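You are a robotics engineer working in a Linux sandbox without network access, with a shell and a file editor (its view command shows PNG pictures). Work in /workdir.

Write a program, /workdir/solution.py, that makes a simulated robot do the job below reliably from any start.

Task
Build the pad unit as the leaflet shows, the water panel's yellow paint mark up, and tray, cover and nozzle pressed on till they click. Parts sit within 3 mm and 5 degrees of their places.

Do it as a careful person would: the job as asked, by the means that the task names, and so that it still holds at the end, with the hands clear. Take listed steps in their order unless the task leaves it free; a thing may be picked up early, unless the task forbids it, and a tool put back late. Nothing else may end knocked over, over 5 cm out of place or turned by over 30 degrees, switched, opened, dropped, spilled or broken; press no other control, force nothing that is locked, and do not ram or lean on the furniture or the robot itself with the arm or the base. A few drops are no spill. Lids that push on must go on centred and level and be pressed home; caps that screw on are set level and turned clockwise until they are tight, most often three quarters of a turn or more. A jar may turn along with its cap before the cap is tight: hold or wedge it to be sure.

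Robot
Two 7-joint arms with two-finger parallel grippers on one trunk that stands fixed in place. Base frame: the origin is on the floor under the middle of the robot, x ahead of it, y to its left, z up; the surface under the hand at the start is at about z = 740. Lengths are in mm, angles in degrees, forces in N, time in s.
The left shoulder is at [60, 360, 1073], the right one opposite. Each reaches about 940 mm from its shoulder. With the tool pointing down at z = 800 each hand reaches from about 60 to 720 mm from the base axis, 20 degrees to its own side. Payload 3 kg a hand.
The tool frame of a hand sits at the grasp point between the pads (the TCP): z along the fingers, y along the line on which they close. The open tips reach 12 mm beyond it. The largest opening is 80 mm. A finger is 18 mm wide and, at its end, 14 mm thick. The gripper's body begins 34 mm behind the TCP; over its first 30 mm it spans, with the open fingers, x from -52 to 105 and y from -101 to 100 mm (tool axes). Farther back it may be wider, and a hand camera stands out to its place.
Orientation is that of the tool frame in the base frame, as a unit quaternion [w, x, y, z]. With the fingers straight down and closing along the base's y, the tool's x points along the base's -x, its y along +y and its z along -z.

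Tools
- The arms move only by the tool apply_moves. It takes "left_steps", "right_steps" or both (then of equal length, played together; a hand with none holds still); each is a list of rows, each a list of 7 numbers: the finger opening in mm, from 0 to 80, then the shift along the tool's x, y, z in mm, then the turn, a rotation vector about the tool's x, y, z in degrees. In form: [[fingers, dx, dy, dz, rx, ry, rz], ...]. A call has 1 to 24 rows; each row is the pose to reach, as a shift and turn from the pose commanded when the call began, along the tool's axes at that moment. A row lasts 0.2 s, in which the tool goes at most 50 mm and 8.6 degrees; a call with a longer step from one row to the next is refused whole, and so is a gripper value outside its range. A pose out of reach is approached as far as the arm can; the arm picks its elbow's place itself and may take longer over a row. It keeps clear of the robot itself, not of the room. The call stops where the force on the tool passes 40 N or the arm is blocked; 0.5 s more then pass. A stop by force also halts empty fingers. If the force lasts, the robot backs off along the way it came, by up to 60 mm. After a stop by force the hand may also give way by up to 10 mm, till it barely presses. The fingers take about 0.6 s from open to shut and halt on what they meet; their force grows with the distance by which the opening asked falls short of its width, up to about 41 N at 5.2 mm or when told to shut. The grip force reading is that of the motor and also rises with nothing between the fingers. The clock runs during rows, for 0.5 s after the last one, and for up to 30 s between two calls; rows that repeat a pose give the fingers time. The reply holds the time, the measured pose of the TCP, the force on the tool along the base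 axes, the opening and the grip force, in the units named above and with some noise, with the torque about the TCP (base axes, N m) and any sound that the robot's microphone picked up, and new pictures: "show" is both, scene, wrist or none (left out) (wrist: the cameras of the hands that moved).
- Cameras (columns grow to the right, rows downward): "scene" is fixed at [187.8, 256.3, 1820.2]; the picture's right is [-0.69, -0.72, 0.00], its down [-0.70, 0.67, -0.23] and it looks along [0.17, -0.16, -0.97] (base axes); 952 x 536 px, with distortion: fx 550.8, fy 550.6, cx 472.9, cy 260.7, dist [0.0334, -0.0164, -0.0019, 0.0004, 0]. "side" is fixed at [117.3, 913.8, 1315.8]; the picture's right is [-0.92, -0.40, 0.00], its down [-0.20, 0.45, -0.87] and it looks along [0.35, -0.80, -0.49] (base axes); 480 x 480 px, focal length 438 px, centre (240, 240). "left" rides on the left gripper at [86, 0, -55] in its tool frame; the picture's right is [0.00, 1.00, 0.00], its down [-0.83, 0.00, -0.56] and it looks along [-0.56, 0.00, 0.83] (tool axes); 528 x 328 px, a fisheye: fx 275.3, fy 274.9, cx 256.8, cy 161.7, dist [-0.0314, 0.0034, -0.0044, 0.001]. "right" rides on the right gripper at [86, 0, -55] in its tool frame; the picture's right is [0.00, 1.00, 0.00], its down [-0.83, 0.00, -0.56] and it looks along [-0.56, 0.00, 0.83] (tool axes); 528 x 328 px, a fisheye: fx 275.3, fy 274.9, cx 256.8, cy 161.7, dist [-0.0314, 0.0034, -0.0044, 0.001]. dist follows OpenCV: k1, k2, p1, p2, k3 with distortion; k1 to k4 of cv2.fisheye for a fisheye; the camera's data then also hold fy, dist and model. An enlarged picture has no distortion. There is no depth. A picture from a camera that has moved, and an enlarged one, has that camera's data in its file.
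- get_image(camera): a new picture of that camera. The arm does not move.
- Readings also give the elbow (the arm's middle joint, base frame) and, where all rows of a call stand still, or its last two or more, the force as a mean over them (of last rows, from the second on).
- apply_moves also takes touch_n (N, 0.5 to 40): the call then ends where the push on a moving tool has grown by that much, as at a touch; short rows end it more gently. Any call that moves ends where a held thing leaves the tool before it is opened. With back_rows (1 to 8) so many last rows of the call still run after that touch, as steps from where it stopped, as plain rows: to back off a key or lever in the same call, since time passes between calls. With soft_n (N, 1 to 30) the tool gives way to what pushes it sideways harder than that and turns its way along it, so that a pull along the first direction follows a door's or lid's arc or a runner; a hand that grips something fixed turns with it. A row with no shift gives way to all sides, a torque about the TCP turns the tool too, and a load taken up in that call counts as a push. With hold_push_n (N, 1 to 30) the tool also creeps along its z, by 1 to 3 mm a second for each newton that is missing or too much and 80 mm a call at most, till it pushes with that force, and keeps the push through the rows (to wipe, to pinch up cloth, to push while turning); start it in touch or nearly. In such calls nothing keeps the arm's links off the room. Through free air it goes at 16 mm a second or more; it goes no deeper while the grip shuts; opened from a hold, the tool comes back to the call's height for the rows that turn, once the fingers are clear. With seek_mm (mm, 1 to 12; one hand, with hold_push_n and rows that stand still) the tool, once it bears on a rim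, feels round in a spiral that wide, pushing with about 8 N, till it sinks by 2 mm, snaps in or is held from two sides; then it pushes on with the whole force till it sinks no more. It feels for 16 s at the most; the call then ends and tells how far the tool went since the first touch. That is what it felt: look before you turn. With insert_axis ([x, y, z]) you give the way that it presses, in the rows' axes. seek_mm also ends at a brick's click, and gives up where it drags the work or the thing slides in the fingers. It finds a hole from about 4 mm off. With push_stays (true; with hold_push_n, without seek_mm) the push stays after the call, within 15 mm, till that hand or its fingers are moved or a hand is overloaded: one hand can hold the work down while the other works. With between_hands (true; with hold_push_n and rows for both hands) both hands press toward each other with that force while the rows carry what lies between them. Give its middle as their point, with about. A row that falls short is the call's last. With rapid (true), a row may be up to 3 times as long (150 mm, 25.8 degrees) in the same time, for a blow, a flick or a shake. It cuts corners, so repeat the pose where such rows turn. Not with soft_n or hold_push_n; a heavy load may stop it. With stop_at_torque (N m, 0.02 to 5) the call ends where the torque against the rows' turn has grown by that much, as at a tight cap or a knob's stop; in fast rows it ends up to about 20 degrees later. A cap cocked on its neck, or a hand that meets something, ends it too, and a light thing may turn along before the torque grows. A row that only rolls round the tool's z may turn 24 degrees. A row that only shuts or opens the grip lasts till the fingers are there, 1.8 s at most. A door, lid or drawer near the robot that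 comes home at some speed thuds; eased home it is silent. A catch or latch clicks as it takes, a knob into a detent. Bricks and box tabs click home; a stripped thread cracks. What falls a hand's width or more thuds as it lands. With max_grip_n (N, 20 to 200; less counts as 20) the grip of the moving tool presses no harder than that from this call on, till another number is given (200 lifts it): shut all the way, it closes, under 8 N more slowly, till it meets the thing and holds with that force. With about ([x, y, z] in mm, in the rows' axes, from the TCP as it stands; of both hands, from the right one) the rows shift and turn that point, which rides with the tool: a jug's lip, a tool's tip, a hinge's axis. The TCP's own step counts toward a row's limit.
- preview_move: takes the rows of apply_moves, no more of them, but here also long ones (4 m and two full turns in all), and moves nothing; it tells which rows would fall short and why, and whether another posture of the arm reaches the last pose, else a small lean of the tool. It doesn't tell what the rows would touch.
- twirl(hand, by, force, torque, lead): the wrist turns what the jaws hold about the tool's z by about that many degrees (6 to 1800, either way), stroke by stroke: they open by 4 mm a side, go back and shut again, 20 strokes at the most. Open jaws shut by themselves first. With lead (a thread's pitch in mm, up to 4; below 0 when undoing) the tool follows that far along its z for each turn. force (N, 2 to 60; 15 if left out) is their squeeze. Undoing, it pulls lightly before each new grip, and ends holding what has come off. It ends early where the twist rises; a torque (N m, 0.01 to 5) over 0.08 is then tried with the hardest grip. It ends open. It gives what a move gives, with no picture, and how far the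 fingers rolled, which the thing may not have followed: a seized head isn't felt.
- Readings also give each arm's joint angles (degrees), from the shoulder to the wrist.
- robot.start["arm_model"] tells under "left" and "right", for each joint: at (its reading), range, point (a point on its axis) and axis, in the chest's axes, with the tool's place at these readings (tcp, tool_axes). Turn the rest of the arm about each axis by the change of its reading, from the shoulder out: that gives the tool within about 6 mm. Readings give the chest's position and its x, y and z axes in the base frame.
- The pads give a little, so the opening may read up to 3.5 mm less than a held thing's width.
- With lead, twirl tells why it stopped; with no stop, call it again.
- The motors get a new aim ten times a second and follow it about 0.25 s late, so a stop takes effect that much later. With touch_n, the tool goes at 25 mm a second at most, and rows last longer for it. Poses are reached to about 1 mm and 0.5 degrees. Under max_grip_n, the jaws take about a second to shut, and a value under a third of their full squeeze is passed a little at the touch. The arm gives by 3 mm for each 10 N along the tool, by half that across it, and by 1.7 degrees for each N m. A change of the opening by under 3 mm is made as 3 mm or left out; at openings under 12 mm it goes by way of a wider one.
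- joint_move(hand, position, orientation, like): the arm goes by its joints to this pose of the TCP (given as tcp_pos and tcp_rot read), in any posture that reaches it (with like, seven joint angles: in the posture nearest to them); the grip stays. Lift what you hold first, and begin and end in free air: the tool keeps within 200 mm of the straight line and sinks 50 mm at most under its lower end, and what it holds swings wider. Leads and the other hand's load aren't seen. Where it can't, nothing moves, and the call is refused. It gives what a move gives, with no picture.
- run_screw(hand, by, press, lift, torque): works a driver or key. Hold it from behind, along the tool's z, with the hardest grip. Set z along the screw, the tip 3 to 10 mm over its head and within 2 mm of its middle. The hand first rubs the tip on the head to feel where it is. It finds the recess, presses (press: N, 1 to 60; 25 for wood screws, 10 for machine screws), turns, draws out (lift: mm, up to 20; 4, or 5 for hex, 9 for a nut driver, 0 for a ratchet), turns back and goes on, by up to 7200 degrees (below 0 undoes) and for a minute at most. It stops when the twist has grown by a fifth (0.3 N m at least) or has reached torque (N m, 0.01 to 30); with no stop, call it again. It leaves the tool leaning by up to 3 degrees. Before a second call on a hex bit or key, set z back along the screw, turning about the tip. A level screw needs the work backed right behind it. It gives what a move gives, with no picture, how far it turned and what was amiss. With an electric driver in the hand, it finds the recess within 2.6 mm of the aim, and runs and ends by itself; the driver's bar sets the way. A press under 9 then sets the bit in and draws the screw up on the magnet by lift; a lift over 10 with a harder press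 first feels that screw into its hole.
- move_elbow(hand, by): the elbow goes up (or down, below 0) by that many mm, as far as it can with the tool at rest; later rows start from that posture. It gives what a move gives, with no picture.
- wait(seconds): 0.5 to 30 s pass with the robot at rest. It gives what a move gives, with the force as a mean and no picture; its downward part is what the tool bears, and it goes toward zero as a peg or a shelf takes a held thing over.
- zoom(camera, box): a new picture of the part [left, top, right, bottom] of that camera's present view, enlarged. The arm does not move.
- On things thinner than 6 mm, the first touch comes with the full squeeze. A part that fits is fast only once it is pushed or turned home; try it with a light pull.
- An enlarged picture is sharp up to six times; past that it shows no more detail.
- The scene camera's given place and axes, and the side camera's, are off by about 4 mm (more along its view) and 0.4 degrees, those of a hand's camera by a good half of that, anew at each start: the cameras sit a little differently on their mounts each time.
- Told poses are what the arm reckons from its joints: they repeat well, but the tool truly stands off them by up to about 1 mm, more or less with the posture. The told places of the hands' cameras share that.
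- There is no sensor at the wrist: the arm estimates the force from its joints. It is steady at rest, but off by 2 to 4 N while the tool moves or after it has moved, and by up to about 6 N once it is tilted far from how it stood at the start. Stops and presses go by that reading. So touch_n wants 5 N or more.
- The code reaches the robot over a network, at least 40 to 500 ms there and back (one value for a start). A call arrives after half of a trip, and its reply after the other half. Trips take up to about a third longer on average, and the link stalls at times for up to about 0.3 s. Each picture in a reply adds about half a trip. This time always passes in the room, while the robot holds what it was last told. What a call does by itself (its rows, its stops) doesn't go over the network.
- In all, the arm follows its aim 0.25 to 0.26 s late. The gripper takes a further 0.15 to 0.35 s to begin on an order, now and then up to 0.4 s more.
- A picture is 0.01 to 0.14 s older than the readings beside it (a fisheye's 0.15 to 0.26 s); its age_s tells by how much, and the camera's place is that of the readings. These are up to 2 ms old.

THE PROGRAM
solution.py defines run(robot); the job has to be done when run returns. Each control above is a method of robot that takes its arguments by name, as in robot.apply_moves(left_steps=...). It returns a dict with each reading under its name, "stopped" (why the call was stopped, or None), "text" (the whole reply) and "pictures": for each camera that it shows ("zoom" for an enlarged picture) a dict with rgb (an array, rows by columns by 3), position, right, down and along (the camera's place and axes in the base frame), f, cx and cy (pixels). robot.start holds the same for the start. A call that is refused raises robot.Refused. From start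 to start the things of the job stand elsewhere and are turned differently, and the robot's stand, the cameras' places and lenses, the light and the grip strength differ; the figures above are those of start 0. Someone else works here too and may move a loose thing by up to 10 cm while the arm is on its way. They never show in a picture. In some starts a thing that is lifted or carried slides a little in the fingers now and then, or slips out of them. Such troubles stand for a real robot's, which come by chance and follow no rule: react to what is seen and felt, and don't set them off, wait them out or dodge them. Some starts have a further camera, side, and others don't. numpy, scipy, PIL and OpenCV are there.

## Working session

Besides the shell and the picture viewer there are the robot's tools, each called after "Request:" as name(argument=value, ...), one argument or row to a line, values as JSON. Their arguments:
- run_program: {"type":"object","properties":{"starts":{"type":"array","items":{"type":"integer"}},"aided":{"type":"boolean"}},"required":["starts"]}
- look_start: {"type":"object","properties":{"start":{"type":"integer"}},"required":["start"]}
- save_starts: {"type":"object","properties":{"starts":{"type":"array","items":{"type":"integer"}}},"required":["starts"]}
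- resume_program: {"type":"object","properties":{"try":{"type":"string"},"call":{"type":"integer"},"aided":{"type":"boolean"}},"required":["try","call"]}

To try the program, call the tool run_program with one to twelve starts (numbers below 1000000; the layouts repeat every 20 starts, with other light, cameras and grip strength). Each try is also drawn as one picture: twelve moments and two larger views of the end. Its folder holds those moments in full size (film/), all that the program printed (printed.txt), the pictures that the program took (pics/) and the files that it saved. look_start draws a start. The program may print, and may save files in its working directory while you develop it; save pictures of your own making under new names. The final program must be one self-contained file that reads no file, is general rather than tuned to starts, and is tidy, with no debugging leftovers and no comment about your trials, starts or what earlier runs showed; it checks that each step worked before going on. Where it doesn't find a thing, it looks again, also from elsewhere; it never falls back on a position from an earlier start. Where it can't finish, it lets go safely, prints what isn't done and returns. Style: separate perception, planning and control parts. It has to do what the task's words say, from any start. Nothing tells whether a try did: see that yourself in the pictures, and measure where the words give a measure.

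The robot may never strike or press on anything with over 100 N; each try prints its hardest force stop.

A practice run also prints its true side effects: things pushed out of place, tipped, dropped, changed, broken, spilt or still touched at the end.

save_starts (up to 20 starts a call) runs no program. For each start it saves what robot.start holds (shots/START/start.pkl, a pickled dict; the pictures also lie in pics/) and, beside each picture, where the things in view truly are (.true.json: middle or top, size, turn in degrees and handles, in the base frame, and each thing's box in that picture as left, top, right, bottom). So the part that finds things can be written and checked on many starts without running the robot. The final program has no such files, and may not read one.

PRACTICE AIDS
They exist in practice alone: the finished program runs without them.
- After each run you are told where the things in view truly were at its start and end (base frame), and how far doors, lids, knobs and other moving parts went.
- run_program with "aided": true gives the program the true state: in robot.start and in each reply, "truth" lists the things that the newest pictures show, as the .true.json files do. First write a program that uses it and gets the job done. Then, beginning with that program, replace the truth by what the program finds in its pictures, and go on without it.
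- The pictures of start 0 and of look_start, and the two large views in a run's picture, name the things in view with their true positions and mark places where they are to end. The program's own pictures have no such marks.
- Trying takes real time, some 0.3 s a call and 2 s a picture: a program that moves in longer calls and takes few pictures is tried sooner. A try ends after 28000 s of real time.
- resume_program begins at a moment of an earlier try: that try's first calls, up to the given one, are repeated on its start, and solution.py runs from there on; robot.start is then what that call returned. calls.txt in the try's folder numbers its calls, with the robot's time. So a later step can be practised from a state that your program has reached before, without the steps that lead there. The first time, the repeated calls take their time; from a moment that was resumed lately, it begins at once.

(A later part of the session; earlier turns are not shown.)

```bash
cd /workdir; mkdir -p v; python3 -c "
import cv2,numpy as np
for k in range(4):
    ims=[cv2.imread(f'shots/{s}/pics/000_scene.png') for s in range(k*6,min(20,k*6+6))]
    while len(ims)<6: ims.append(ims[0]*0)
    cv2.imwrite(f'v/sheet{k}.png',np.vstack([np.hstack(ims[i:i+2]) for i in (0,2,4)]))
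"
```

```text
(no output)
```

View /workdir/v/sheet0.png

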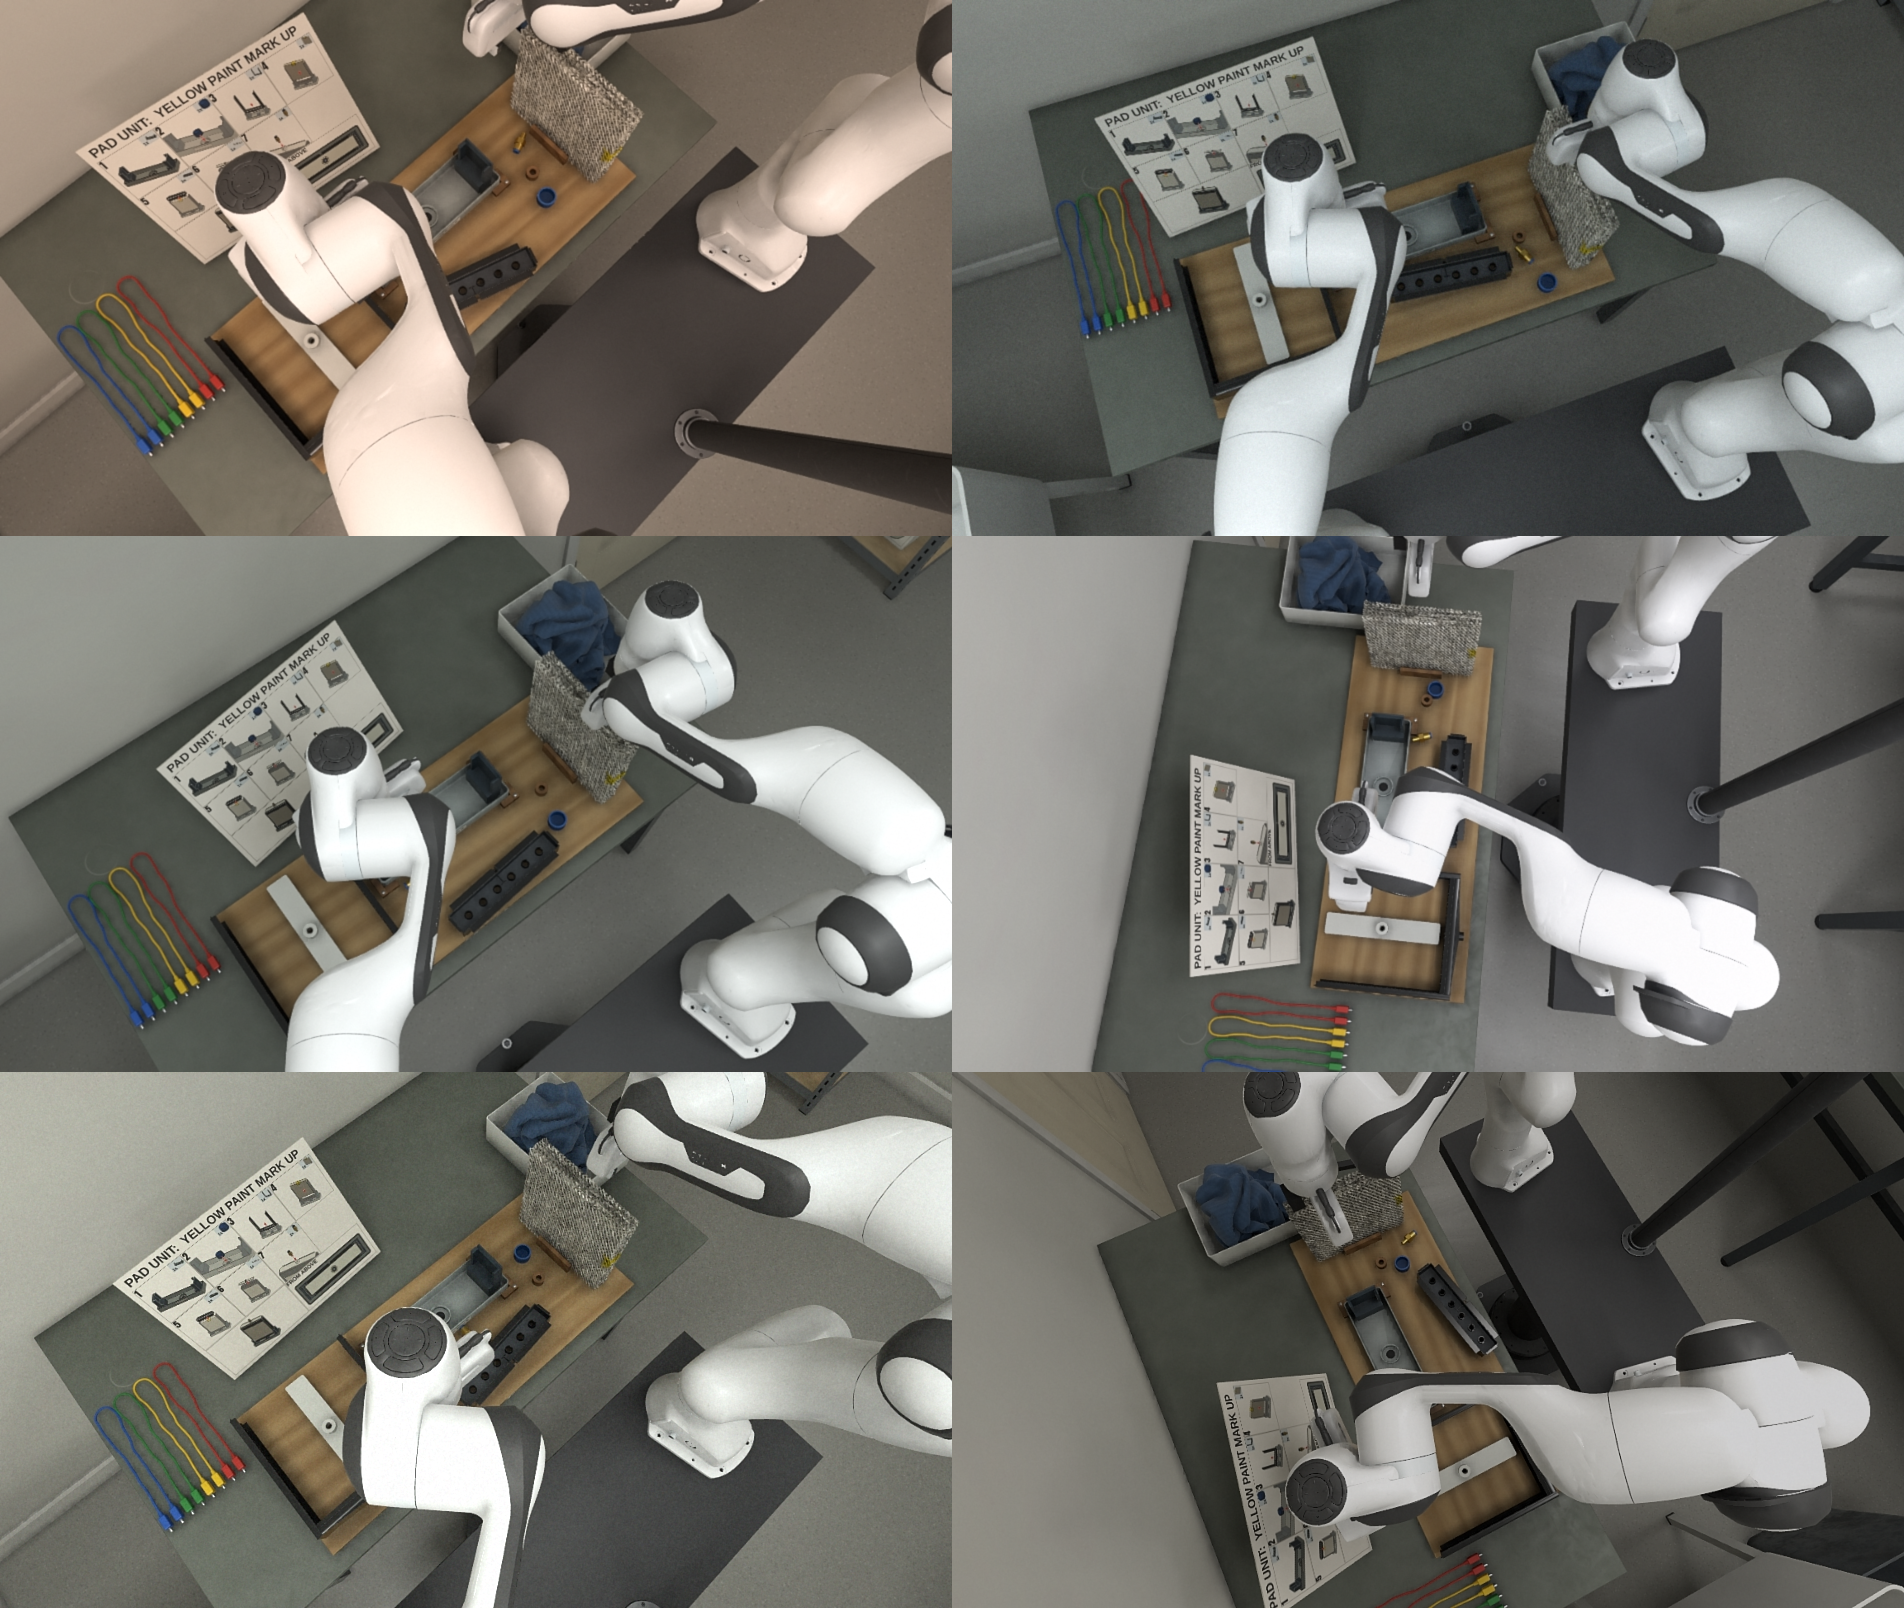

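View /workdir/v/sheet1.png

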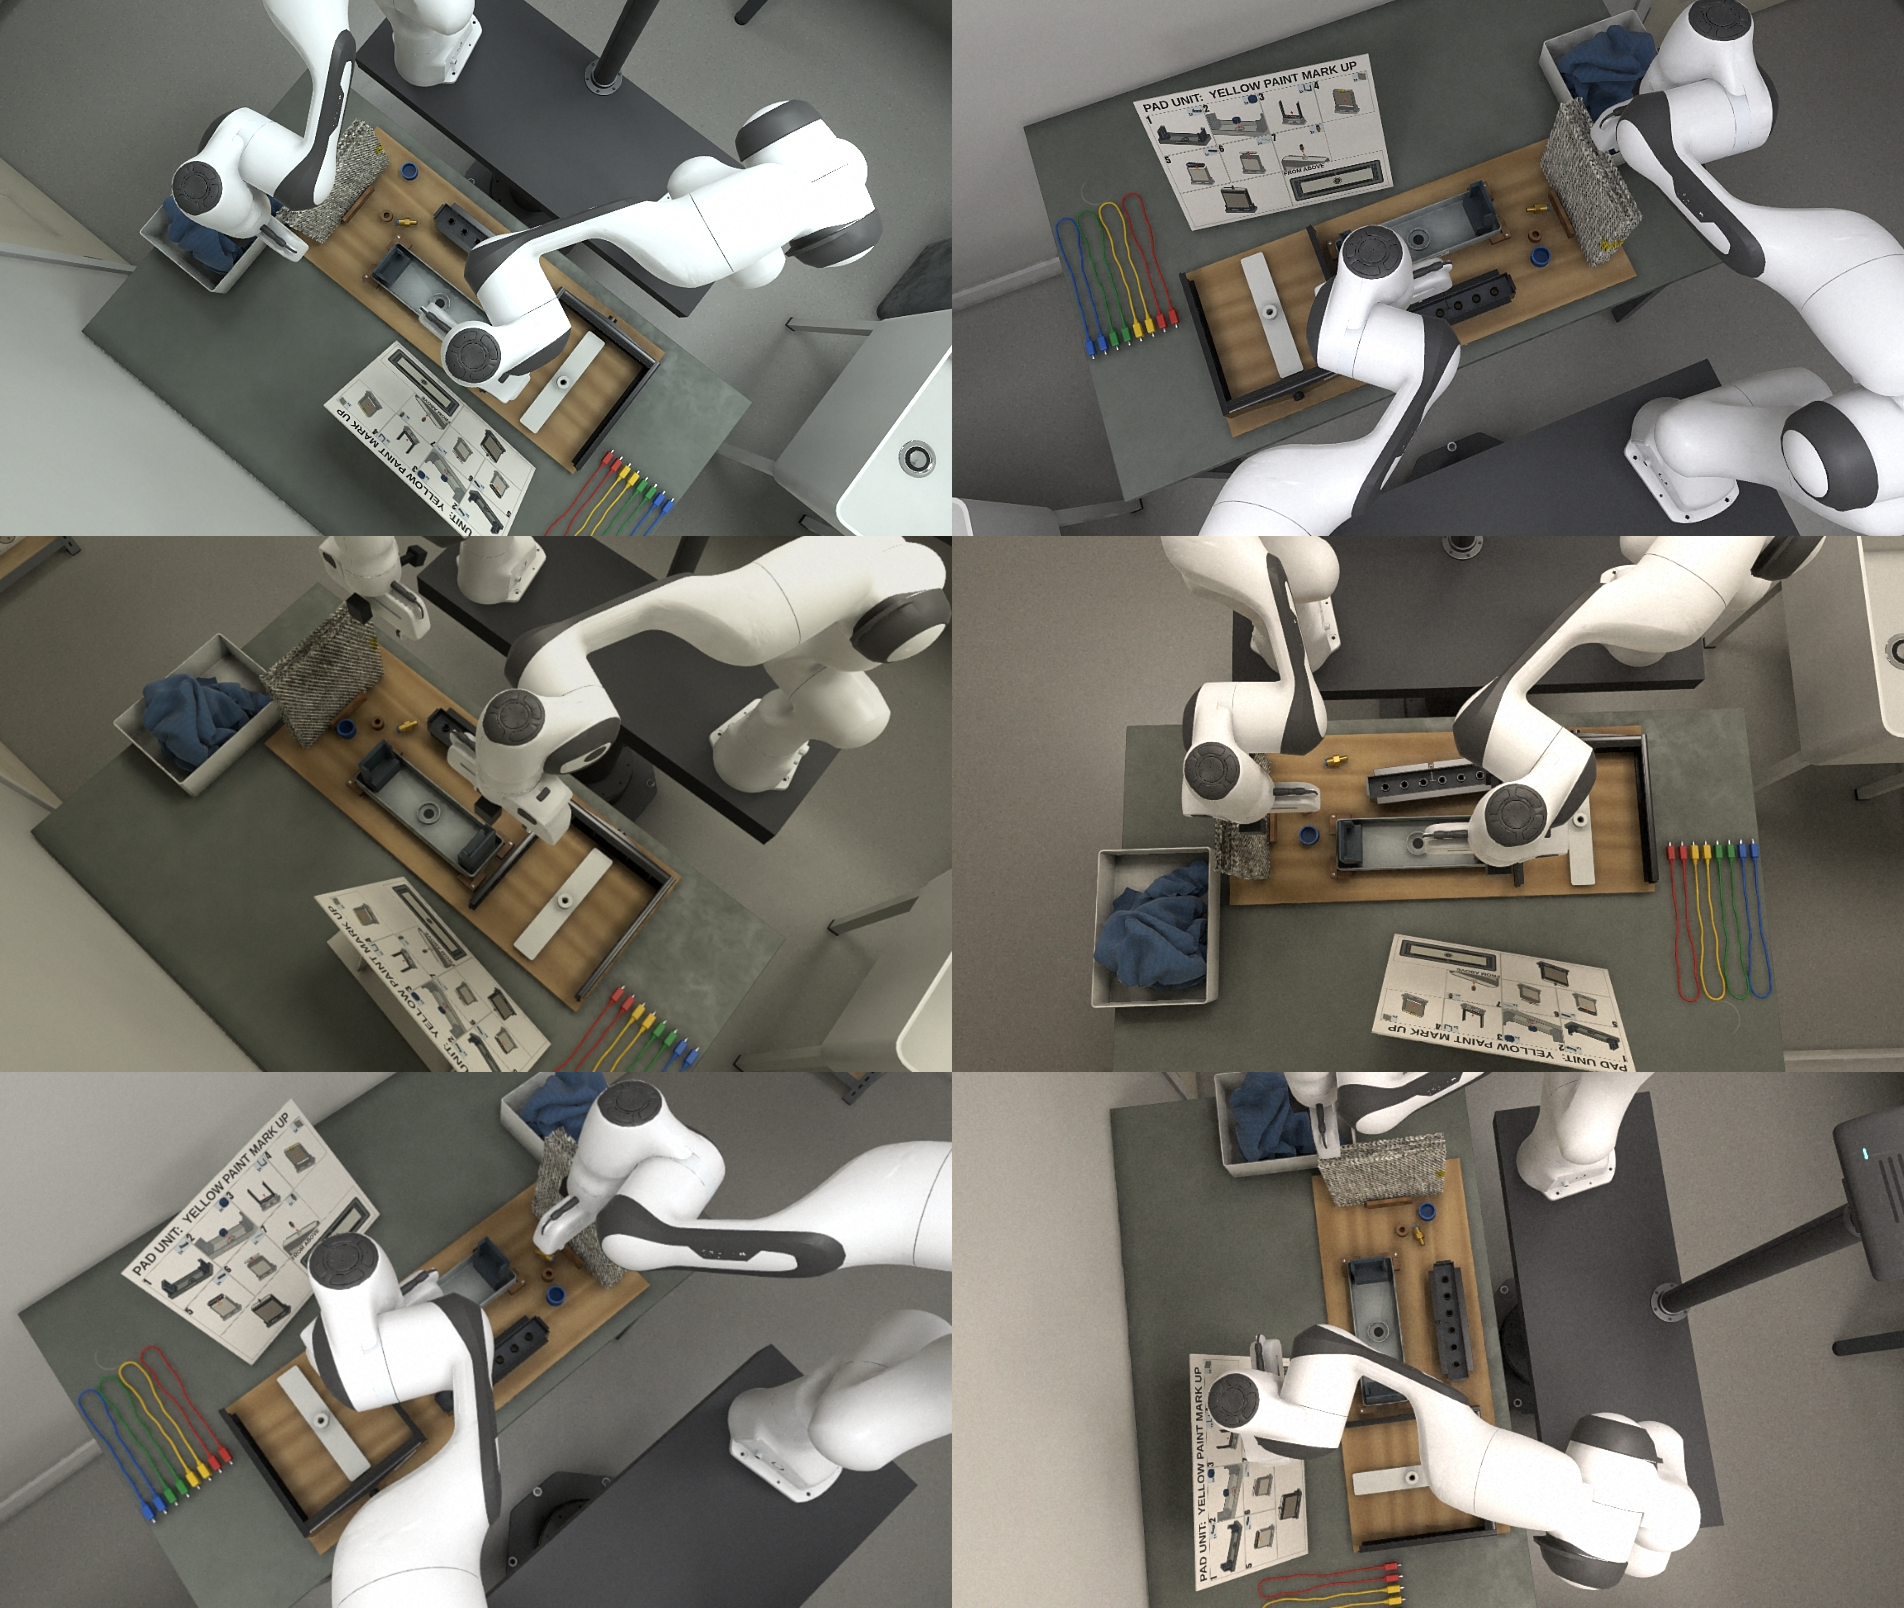

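```bash
cd /workdir; cat > solution.py <<'EOF'
import numpy as np, cv2
from scipy.spatial.transform import Rotation as Rot
def run(robot):
    print([m for m in dir(robot) if not m.startswith('_')])
    r=robot.zoom(camera='scene',box=[175,45,445,235])
    print(r['text']); print({k:(v.shape if k=='rgb' else v) for k,v in r['pictures']['zoom'].items()})
    r=robot.zoom(camera='scene',box=[195,85,335,175])
    print({k:(v.shape if k=='rgb' else v) for k,v in r['pictures']['zoom'].items()})
    r=robot.zoom(camera='scene',box=[300,60,440,160])
    r=robot.zoom(camera='scene',box=[220,135,360,230])
    r=robot.zoom(camera='scene',box=[310,120,450,210])
    r=robot.get_image(camera='left')
    print(r['text'])
EOF
```

```text
(no output)
```

Request:
run_program(
  starts=[7],
)

```text
start 7: the program ran to its end; ended at 2 s after 6 calls; force stops 0; side effects: none; picture: runs/002_start7/film.png
truly, at the start (base frame, mm): drain strainer middle [464.0, -275.0, 764.0], turned -105.0 degrees; short pad frame middle [529.0, 257.0, 780.0], turned -90.0 degrees; small water panel middle [530.0, -380.0, 878.0], turned -31.0 degrees; black water tray middle [430.0, -65.0, 777.0], turned -90.0 degrees; splash cover middle [555.0, 257.0, 765.0], turned 0.0 degrees; feed nozzle middle [560.0, -312.0, 762.0], turned -16.0 degrees; pad kit board middle [530.0, -20.0, 761.0], turned -90.0 degrees; drain base middle [590.0, -65.0, 804.0], turned -90.0 degrees
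truly, at the end (base frame, mm): drain strainer middle [464.0, -275.0, 764.0], turned -105.0 degrees; short pad frame middle [529.0, 257.0, 780.0], turned -90.0 degrees; small water panel middle [530.0, -380.0, 878.0], turned -31.0 degrees; black water tray middle [430.0, -65.0, 777.0], turned -90.0 degrees; splash cover middle [555.0, 257.0, 765.0], turned 0.0 degrees; feed nozzle middle [560.0, -312.0, 762.0], turned -16.0 degrees; pad kit board middle [530.0, -20.0, 761.0], turned -90.0 degrees; drain base middle [590.0, -65.0, 804.0], turned -90.0 degrees
['Refused', 'start']
2.83 times; it has an f, cx and cy of its own
{'position': array([ 144.5,   90.9, 2151.2]), 'right': array([-0.3693, -0.9293,  0.    ]), 'down': array([-0.8894,  0.3534, -0.2901]), 'along': array([ 0.2696, -0.1071, -0.957 ]), 'f': 2073.1, 'cx': 935.5, 'cy': 608.6, 'age_s': 0.028, 'rgb': (537, 952, 3)}
{'position': array([ 144.5,   90.9, 2151.2]), 'right': array([-0.3693, -0.9293,  0.    ]), 'down': array([-0.8894,  0.3534, -0.2901]), 'along': array([ 0.2696, -0.1071, -0.957 ]), 'f': 4366.6, 'cx': 1711.4, 'cy': 1044.3, 'age_s': 0.039, 'rgb': (537, 952, 3)}
taken
```

```bash
cd /workdir; ls -R runs/002_start7; cat runs/002_start7/calls.txt; cat runs/002_start7/pics/*zoom.json | head -5
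```

```text
runs/002_start7:
calls.txt
film
film.png
pics
printed.txt
solution.py

runs/002_start7/film:
00_0s.png
01_0s.png
02_0s.png
03_0s.png
04_0s.png
05_0s.png
06_2s.png
07_2s.png
08_2s.png
09_2s.png
10_2s.png
11_2s.png

runs/002_start7/pics:
000_left.json
000_left.png
000_right.json
000_right.png
000_scene.json
000_scene.png
000_side.json
000_side.png
001_zoom.json
001_zoom.png
002_zoom.json
002_zoom.png
003_zoom.json
003_zoom.png
004_zoom.json
004_zoom.png
005_zoom.json
005_zoom.png
006_left.json
006_left.png
1 0.1 s zoom
2 0.5 s zoom
3 0.8 s zoom
4 1.1 s zoom
5 1.4 s zoom
6 1.7 s get_image
{"position": [144.5, 90.9, 2151.2], "right": [-0.3693, -0.9293, 0.0], "down": [-0.8894, 0.3534, -0.2901], "along": [0.2696, -0.1071, -0.957], "f": 2073.1, "cx": 935.5, "cy": 608.6, "age_s": 0.028}{"position": [144.5, 90.9, 2151.2], "right": [-0.3693, -0.9293, 0.0], "down": [-0.8894, 0.3534, -0.2901], "along": [0.2696, -0.1071, -0.957], "f": 4366.6, "cx": 1711.4, "cy": 1044.3, "age_s": 0.039}{"position": [144.5, 90.9, 2151.2], "right": [-0.3693, -0.9293, 0.0], "down": [-0.8894, 0.3534, -0.2901], "along": [0.2696, -0.1071, -0.957], "f": 3943.7, "cx": 1029.3, "cy": 1077.8, "age_s": 0.047}{"position": [144.5, 90.9, 2151.2], "right": [-0.3693, -0.9293, 0.0], "down": [-0.8894, 0.3534, -0.2901], "along": [0.2696, -0.1071, -0.957], "f": 4135.4, "cx": 1506.6, "cy": 708.5, "age_s": 0.048}{"position": [144.5, 90.9, 2151.2], "right": [-0.3693, -0.9293, 0.0], "down": [-0.8894, 0.3534, -0.2901], "along": [0.2696, -0.1071, -0.957], "f": 4366.6, "cx": 1029.3, "cy": 838.2, "age_s": 0.049}
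```

View /workdir/runs/002_start7/pics/001_zoom.png

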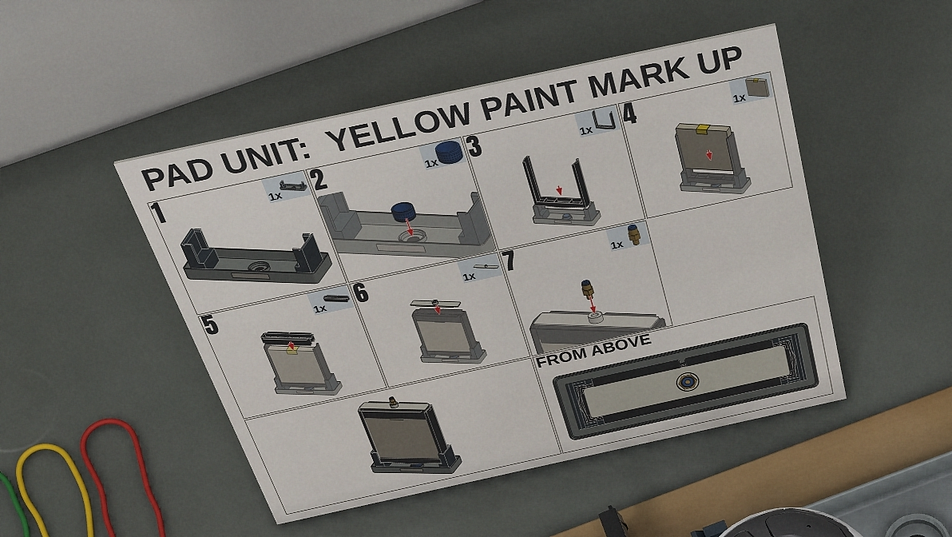

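View /workdir/runs/002_start7/pics/002_zoom.png

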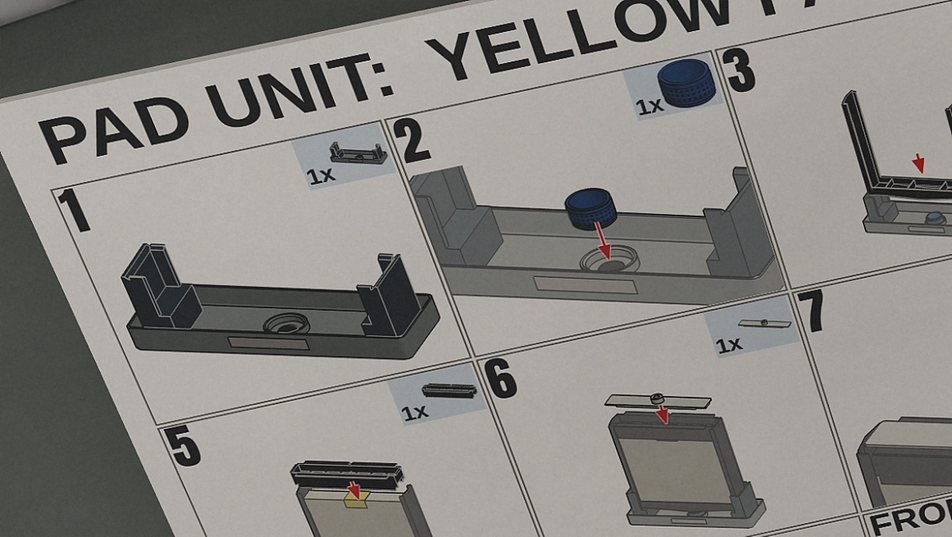

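View /workdir/runs/002_start7/pics/003_zoom.png

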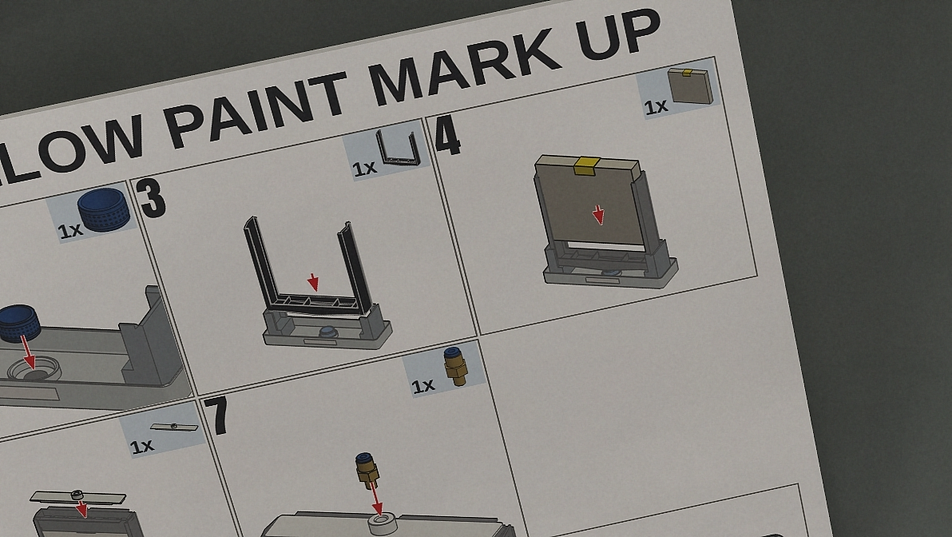

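View /workdir/runs/002_start7/pics/005_zoom.png

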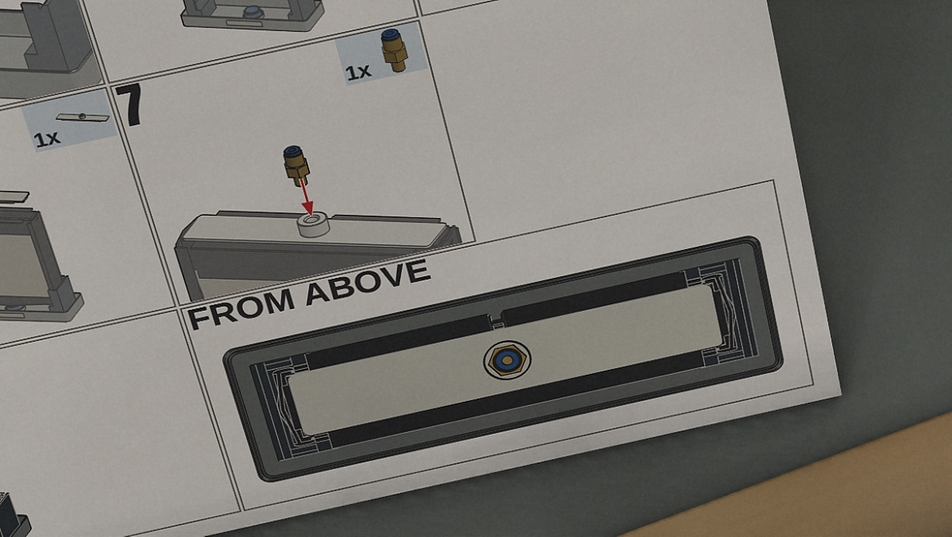

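```bash
cd /workdir; mkdir -p dev; cat > dev/xlib.py <<'EOF'
import numpy as np, cv2, pickle
from scipy.spatial.transform import Rotation as Rot
def unit(v):
    v=np.asarray(v,float); return v/np.linalg.norm(v)
def quatR(q): return Rot.from_quat([q[1],q[2],q[3],q[0]]).as_matrix()
def Rquat(R):
    q=Rot.from_matrix(R).as_quat(); return [q[3],q[0],q[1],q[2]]
def rot(ax,deg): return Rot.from_rotvec(unit(ax)*np.radians(deg)).as_matrix()
def frame(z,y):
    z=unit(z); y=np.asarray(y,float); y=unit(y-z*(y@z)); return np.column_stack([np.cross(y,z),y,z])
DOWN=frame([0,0,-1],[0,1,0])
CAMP=np.array([86.,0,-55]); CAMR=np.column_stack([[0,1,0],unit([-.8266,0,-.5628]),unit([-.5628,0,.8266])])
def cam_pose(target,along,right,dist):
    a=unit(along); r=np.asarray(right,float); r=unit(r-a*(r@a)); C=np.column_stack([r,np.cross(a,r),a])
    R=C@CAMR.T
    return np.asarray(target,float)-a*dist-R@CAMP,R
class X:
    def __init__(s,robot):
        s.r=robot; s.last=robot.start; s.g={h:min(80,robot.start[h+'_width']) for h in('left','right')}
    def pose(s,h): return np.array(s.last[h+'_tcp_pos'],float),quatR(s.last[h+'_tcp_rot'])
    def go(s,h,p=None,R=None,g=None,mm=40,deg=7,hold=0,**kw):
        p0,R0=s.pose(h)
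        p=p0 if p is None else np.asarray(p,float); R=R0 if R is None else R
        if g is not None: s.g[h]=g
        while True:
            p0,R0=s.pose(h)
            d=R0.T@(p-p0); w=np.degrees(Rot.from_matrix(R0.T@R).as_rotvec())
            n=max(1,int(np.ceil(max(np.linalg.norm(d)/mm,np.linalg.norm(w)/deg))))
            m=min(n,24-hold)
            rows=[[s.g[h],*(d*(i+1)/n),*(w*(i+1)/n)] for i in range(m)]
            if m==n: rows+=[rows[-1]]*hold
            s.last=s.r.apply_moves(**{h+'_steps':[[float(x) for x in r] for r in rows]},**kw)
            if m==n or s.last['stopped']: break
            if np.linalg.norm(s.pose(h)[0]-p0)<.3 and np.linalg.norm(w)<1: break
        p1,R1=s.pose(h); e=np.linalg.norm(p1-p); ea=np.degrees(Rot.from_matrix(R1.T@R).magnitude())
        if e>2 or ea>1.5 or s.last['stopped']: print('  go',h,np.round(p,1),'at',p1,'err %.1f %.1f'%(e,ea),s.last['stopped'],'F',s.last[h+'_wrist_force'],s.last[h+'_joint angles'])
        return s.last
    def jm(s,h,p,R,like=None):
        kw={} if like is None else dict(like=[float(x) for x in like])
        s.last=s.r.joint_move(hand=h,position=[float(x) for x in p],orientation=[float(x) for x in Rquat(R)],**kw)
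        return s.last
    def zoom(s,cam,k=2,c=(264,164)):
        w,h=528/k/2,328/k/2
        return s.r.zoom(camera=cam,box=[c[0]-w,c[1]-h,c[0]+w,c[1]+h])['pictures']['zoom']
    def view(s,h,target,along,right,dist,ks=(2,),name=''):
        p,R=cam_pose(target,along,right,dist); s.go(h,p,R)
        for k in ks:
            z=s.zoom(h,k,(257,162)); print(name,k,z['rgb'].shape,z['f'],z['cx'],z['cy'],z['position'],z['along'])
EOF
cat > dev/e1.py <<'EOF'
def run(robot):
    x=X(robot)
    x.go('right',[400,-520,1200],DOWN)
    x.go('left',[450,200,1150],DOWN)
    x.view('left',[529,257,780],[0,0,-1],[0,1,0],400,(1.6,),'frame top')
    x.view('left',[790,130,880],[1,0,-.8],[0,1,0],330,(1.3,),'leaf')
    x.view('left',[590,-65,790],[0,0,-1],[0,1,0],330,(1.7,),'base top')
    x.view('left',[590,60,800],[0,0,-1],[0,1,0],250,(3,),'base left end')
    x.view('left',[590,-65,770],[0,0,-1],[0,1,0],250,(4,),'base drain')
    x.view('left',[590,-65,790],[1,0,-1],[0,1,0],330,(1.7,),'base front')
    x.view('left',[430,-65,780],[0,0,-1],[0,1,0],280,(1.7,),'tray top')
    x.view('left',[430,-65,780],[1,0,-1],[0,1,0],280,(1.7,),'tray front')
    x.go('left',[450,250,1150],DOWN)
    x.view('right',[510,-280,760],[0,0,-1],[0,1,0],420,(3,),'small')
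    r=robot.get_image(camera='side'); r=robot.get_image(camera='scene')
    print(x.last['text'])
EOF
cat dev/xlib.py dev/e1.py > solution.py
```

```text
(no output)
```

Request:
run_program(
  starts=[7],
)

```text
start 7: the program ran to its end; ended at 29 s after 23 calls; force stops 0; side effects: none; picture: runs/003_start7/film.png
truly, at the start (base frame, mm): drain strainer middle [464.0, -275.0, 764.0], turned -105.0 degrees; short pad frame middle [529.0, 257.0, 780.0], turned -90.0 degrees; small water panel middle [530.0, -380.0, 878.0], turned -31.0 degrees; black water tray middle [430.0, -65.0, 777.0], turned -90.0 degrees; splash cover middle [555.0, 257.0, 765.0], turned 0.0 degrees; feed nozzle middle [560.0, -312.0, 762.0], turned -16.0 degrees; pad kit board middle [530.0, -20.0, 761.0], turned -90.0 degrees; drain base middle [590.0, -65.0, 804.0], turned -90.0 degrees
truly, at the end (base frame, mm): drain strainer middle [464.0, -275.0, 764.0], turned -105.0 degrees; short pad frame middle [529.0, 257.0, 780.0], turned -90.0 degrees; small water panel middle [530.0, -380.0, 878.0], turned -31.0 degrees; black water tray middle [430.0, -65.0, 777.0], turned -90.0 degrees; splash cover middle [555.0, 257.0, 765.0], turned 0.0 degrees; feed nozzle middle [560.0, -312.0, 762.0], turned -16.0 degrees; drain base middle [590.0, -65.0, 804.0], turned -90.0 degrees; pad kit board middle [530.0, -20.0, 761.0], turned -90.0 degrees
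frame top 1.6 (528, 528, 3) 356.2 263.4 263.3 [ 529.3  256.8 1179.6] [-0.0019 -0.0017 -1.    ]
leaf 1.3 (528, 528, 3) 251.3 263.4 263.3 [ 533.6  129.6 1085.5] [ 7.791e-01  7.000e-04 -6.269e-01]
  go left [ 630.1  -65.  1026.1] at [ 629.7  -42.  1028.8] err 23.2 6.2 None F [-0.5, -1.3, -0.4] [28.9, 63.0, 5.4, 24.1, 11.0, 116.6, 35.6]
base top 1.7 (528, 528, 3) 389.3 263.3 263.3 [ 580.3  -42.1 1117.8] [ 0.1077  0.0018 -0.9942]
base left end 3 (528, 528, 3) 782.2 263.2 263.0 [ 591.2   60.6 1050.7] [ 2.0e-04  1.1e-03 -1.0e+00]
  go left [630.1 -65.  926.1] at [629.3 -36.9 932.6] err 28.8 0.2 None F [-0.6, -1.5, -1.8] [27.0, 70.9, 8.9, 24.8, 9.8, 113.8, 33.7]
base drain 4 (528, 528, 3) 1069.4 263.0 262.5 [ 589.5  -37.  1025.9] [ 1.e-03  7.e-04 -1.e+00]
base front 1.7 (528, 528, 3) 389.3 263.3 263.3 [ 357.3  -65.8 1022.8] [ 7.077e-01 -6.000e-04 -7.065e-01]
tray top 1.7 (528, 528, 3) 389.3 263.3 263.3 [ 430.   -65.1 1059.9] [-7.e-04  9.e-04 -1.e+00]
tray front 1.7 (528, 528, 3) 389.3 263.3 263.3 [232.9 -66.1 978.1] [ 0.7041 -0.0012 -0.7101]
small 3 (528, 528, 3) 782.2 263.2 263.0 [ 510.1 -280.1 1179.1] [ 0.001  -0.0013 -1.    ]
time: 28.2
left_tcp_pos: [450.1, 249.5, 1150.7]
left_tcp_rot: [0.002, -0.002, 1.0, 0.002]
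left_wrist_force: [-0.4, -0.8, -0.5]
left_moment: [0.0, 0.1, 0.1]
left_width: 80.0
left_grasp_force: 0.0
left_joint angles: [33.6, -28.8, -15.0, 134.6, -7.7, 73.4, 22.9]
left_elbow: [3.0, 423.0, 1387.9]
right_tcp_pos: [550.2, -279.0, 1086.3]
right_tcp_rot: [-0.293, -0.001, 0.956, -0.002]
right_wrist_force: [0.4, 0.7, -0.2]
right_moment: [-0.27, 0.15, 0.34]
right_width: 80.0
right_grasp_force: 0.0
right_joint angles: [2.4, 12.8, 5.6, 97.6, 3.3, 103.5, 8.1]
right_elbow: [210.0, -346.2, 1363.0]
right joints allow a turn about the tool's z of: [110.0, -220.0]
chest position: [-0.5, -0.1, 1073.1]
chest axes: [[1.0, 0.0001, 0.0004], [-0.0001, 1.0, 0.0001], [-0.0004, -0.0001, 1.0]]
```

```bash
cd /workdir; cat > dev/mont.py <<'EOF'
import sys,glob,cv2,numpy as np
def mont(files,out,cols=3,scale=1.0,gamma=1.0):
    ims=[cv2.imread(f) for f in files]
    ims=[cv2.resize(i,None,fx=scale,fy=scale,interpolation=cv2.INTER_AREA if scale<1 else cv2.INTER_CUBIC) for i in ims]
    h=max(i.shape[0] for i in ims); w=max(i.shape[1] for i in ims)
    cols=min(cols,len(ims))
    M=np.zeros((h*((len(ims)+cols-1)//cols),w*cols,3),np.uint8)
    for k,i in enumerate(ims):
        i=(255*(i/255.)**gamma).astype(np.uint8)
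        cv2.putText(i,files[k].split('/')[-1][:-4],(4,14),0,.45,(0,255,255),1)
        M[k//cols*h:k//cols*h+i.shape[0],k%cols*w:k%cols*w+i.shape[1]]=i
    cv2.imwrite(out,M)
if __name__=='__main__':
    mont(sys.argv[5:],sys.argv[1],int(sys.argv[2]),float(sys.argv[3]),float(sys.argv[4]))
EOF
ls runs/003_start7/pics | grep png | tr '\n' ' '; python3 dev/mont.py v/m.png 3 1 0.7 runs/003_start7/pics/*zoom.png
```

```text
000_left.png 000_right.png 000_scene.png 000_side.png 004_zoom.png 007_zoom.png 010_zoom.png 012_zoom.png 014_zoom.png 017_zoom.png 019_zoom.png 022_zoom.png 026_zoom.png 027_side.png 028_scene.png 
```

View /workdir/v/m.png

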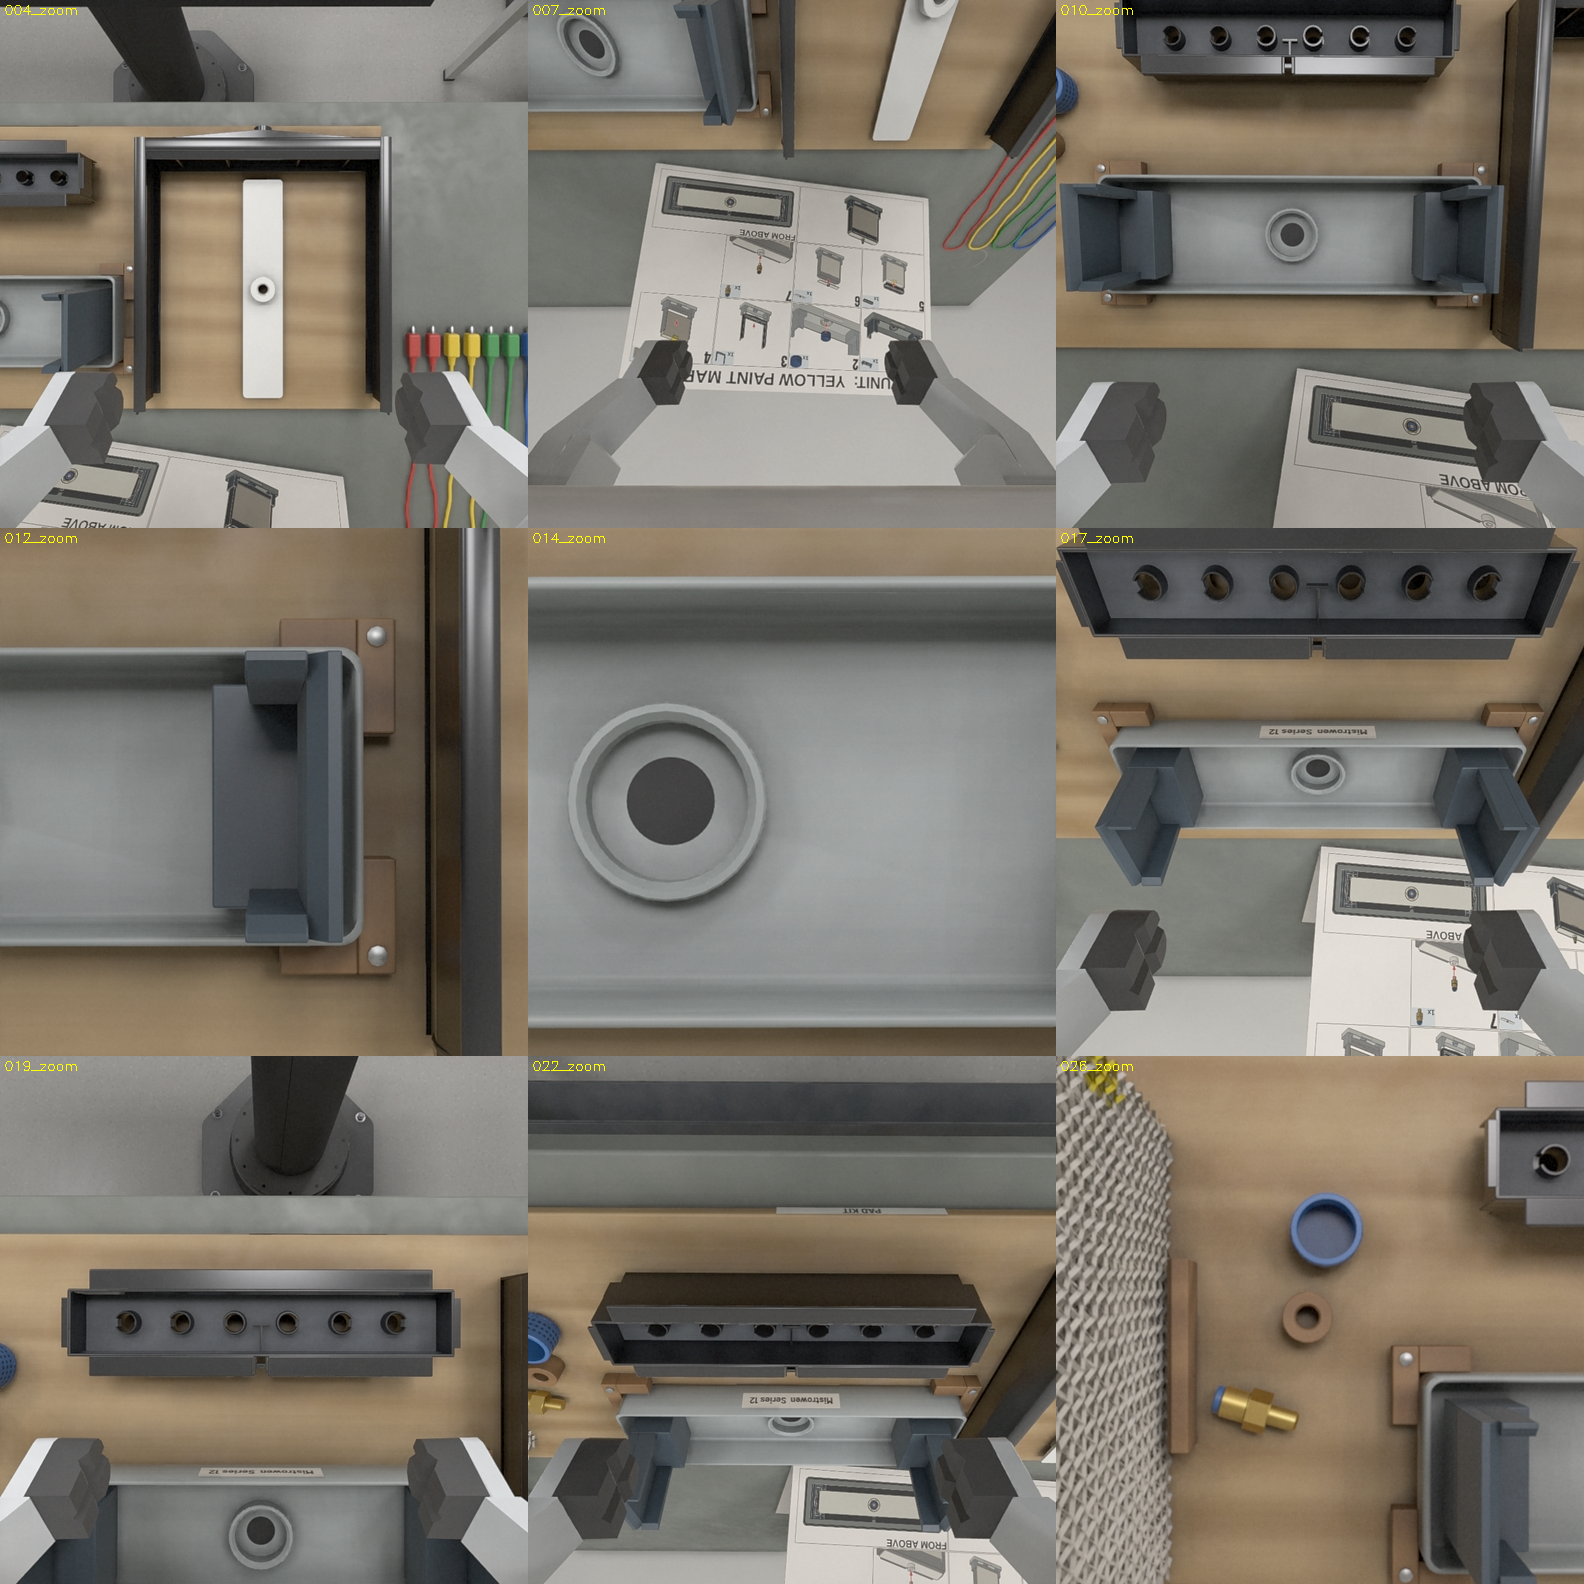

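```bash
cd /workdir; cat > dev/e2.py <<'EOF'
def run(robot):
    x=X(robot)
    x.go('right',[400,-520,1200],DOWN)
    x.go('left',[450,200,1150],DOWN)
    x.view('left',[680,130,780],[0,0,-1],[0,1,0],230,(3.5,),'frame leg tip top')
    x.view('left',[400,380,780],[0,0,-1],[0,1,0],230,(3.5,),'frame corner top')
    x.view('left',[400,257,780],[0,0,-1],[0,1,0],230,(3,),'frame mid top')
    x.go('left',[450,300,1100],DOWN)
    # looking back toward the robot
    x.go('left',[520,300,1100],rot([0,0,1],-90)@DOWN)
    x.view('left',[660,130,780],[0,-1,-.7],[1,0,0],230,(3,),'leg inside tip')
    x.view('left',[440,130,780],[0,-1,-.7],[1,0,0],230,(3,),'leg inside root')
    x.view('left',[555,257,765],[0,-1,-.8],[1,0,0],260,(1.8,),'cover side')
    x.go('left',[520,300,1100],rot([0,0,1],-90)@DOWN)
    x.go('left',[450,300,1100],DOWN)
    x.view('left',[400,257,780],[1,0,-1],[0,1,0],260,(1.7,),'frame bottom')
    x.go('left',[450,300,1100],DOWN)
    x.view('left',[430,60,780],[0,0,-1],[0,1,0],200,(3,),'tray end')
    x.go('left',[450,300,1100],DOWN)
    x.view('right',[530,-380,1005],[0,0,-1],[0,1,0],280,(1.7,),'panel top')
    r=robot.get_image(camera='side'); r=robot.zoom(camera='side',box=[60,0,420,360])
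EOF
cat dev/xlib.py dev/e2.py > solution.py
```

```text
(no output)
```

Request:
run_program(
  starts=[7],
)

```text
start 7: the program ran to its end; ended at 47 s after 28 calls; force stops 0; side effects: none; picture: runs/004_start7/film.png
truly, at the start (base frame, mm): drain strainer middle [464.0, -275.0, 764.0], turned -105.0 degrees; short pad frame middle [529.0, 257.0, 780.0], turned -90.0 degrees; small water panel middle [530.0, -380.0, 878.0], turned -31.0 degrees; black water tray middle [430.0, -65.0, 777.0], turned -90.0 degrees; splash cover middle [555.0, 257.0, 765.0], turned 0.0 degrees; feed nozzle middle [560.0, -312.0, 762.0], turned -16.0 degrees; pad kit board middle [530.0, -20.0, 761.0], turned -90.0 degrees; drain base middle [590.0, -65.0, 804.0], turned -90.0 degrees
truly, at the end (base frame, mm): drain strainer middle [464.0, -275.0, 764.0], turned -105.0 degrees; short pad frame middle [529.0, 257.0, 780.0], turned -90.0 degrees; small water panel middle [530.0, -380.0, 878.0], turned -31.0 degrees; black water tray middle [430.0, -65.0, 777.0], turned -90.0 degrees; splash cover middle [555.0, 257.0, 765.0], turned 0.0 degrees; feed nozzle middle [560.0, -312.0, 762.0], turned -16.0 degrees; red plug middle [624.0, 438.0, 747.0], turned -90.0 degrees; red plug middle [624.0, 462.0, 747.0], turned -90.0 degrees; yellow plug middle [624.0, 485.0, 747.0], turned -90.0 degrees; yellow plug middle [624.0, 509.0, 747.0], turned -90.0 degrees
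  go left [720.1 130.  916.1] at [707.1 134.  927.3] err 17.6 1.7 None F [0.3, -0.4, -1.7] [16.5, 69.7, -1.3, 26.4, 10.6, 115.1, 17.6]
frame leg tip top 3.5 (528, 528, 3) 926.7 263.1 262.9 [ 663.9  133.7 1019.9] [ 0.0299  0.0011 -0.9996]
frame corner top 3.5 (528, 528, 3) 926.7 263.1 262.9 [ 400.6  378.7 1009.7] [-0.0017  0.0026 -1.    ]
  go left [440.1 257.  916.1] at [438.9 258.6 916.7] err 2.1 0.3 None F [-0.7, -1.1, -2.0] [32.9, 7.6, -21.2, 132.6, 9.5, 74.2, 5.6]
frame mid top 3 (528, 528, 3) 782.2 263.2 263.0 [ 399.   259.1 1010. ] [ 0.0024 -0.005  -1.    ]
leg inside tip 3 (528, 528, 3) 782.2 263.2 263.0 [659.3 319.  912.1] [ 0.0068 -0.8152 -0.5792]
leg inside root 3 (528, 528, 3) 782.2 263.2 263.0 [441.  318.1 910.4] [ 8.000e-04 -8.225e-01 -5.688e-01]
cover side 1.8 (528, 528, 3) 421.4 263.3 263.2 [554.7 460.2 926.2] [ 0.0029 -0.7813 -0.6242]
  go left [310.9 257.  925.9] at [323.2 260.6 940.4] err 19.4 1.0 None F [-0.1, 0.9, 0.3] [-33.4, -98.7, 75.9, 173.9, 81.3, 91.3, -27.3]
frame bottom 1.7 (528, 528, 3) 389.3 263.3 263.3 [229.5 260.8 979.9] [ 0.6944 -0.0018 -0.7196]
tray end 3 (528, 528, 3) 782.2 263.2 263.0 [430.2  60.5 979.9] [ 0.0027 -0.0038 -1.    ]
panel top 1.7 (528, 528, 3) 389.3 263.3 263.3 [ 530.  -380.3 1285. ] [-0.0011  0.0022 -1.    ]
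```

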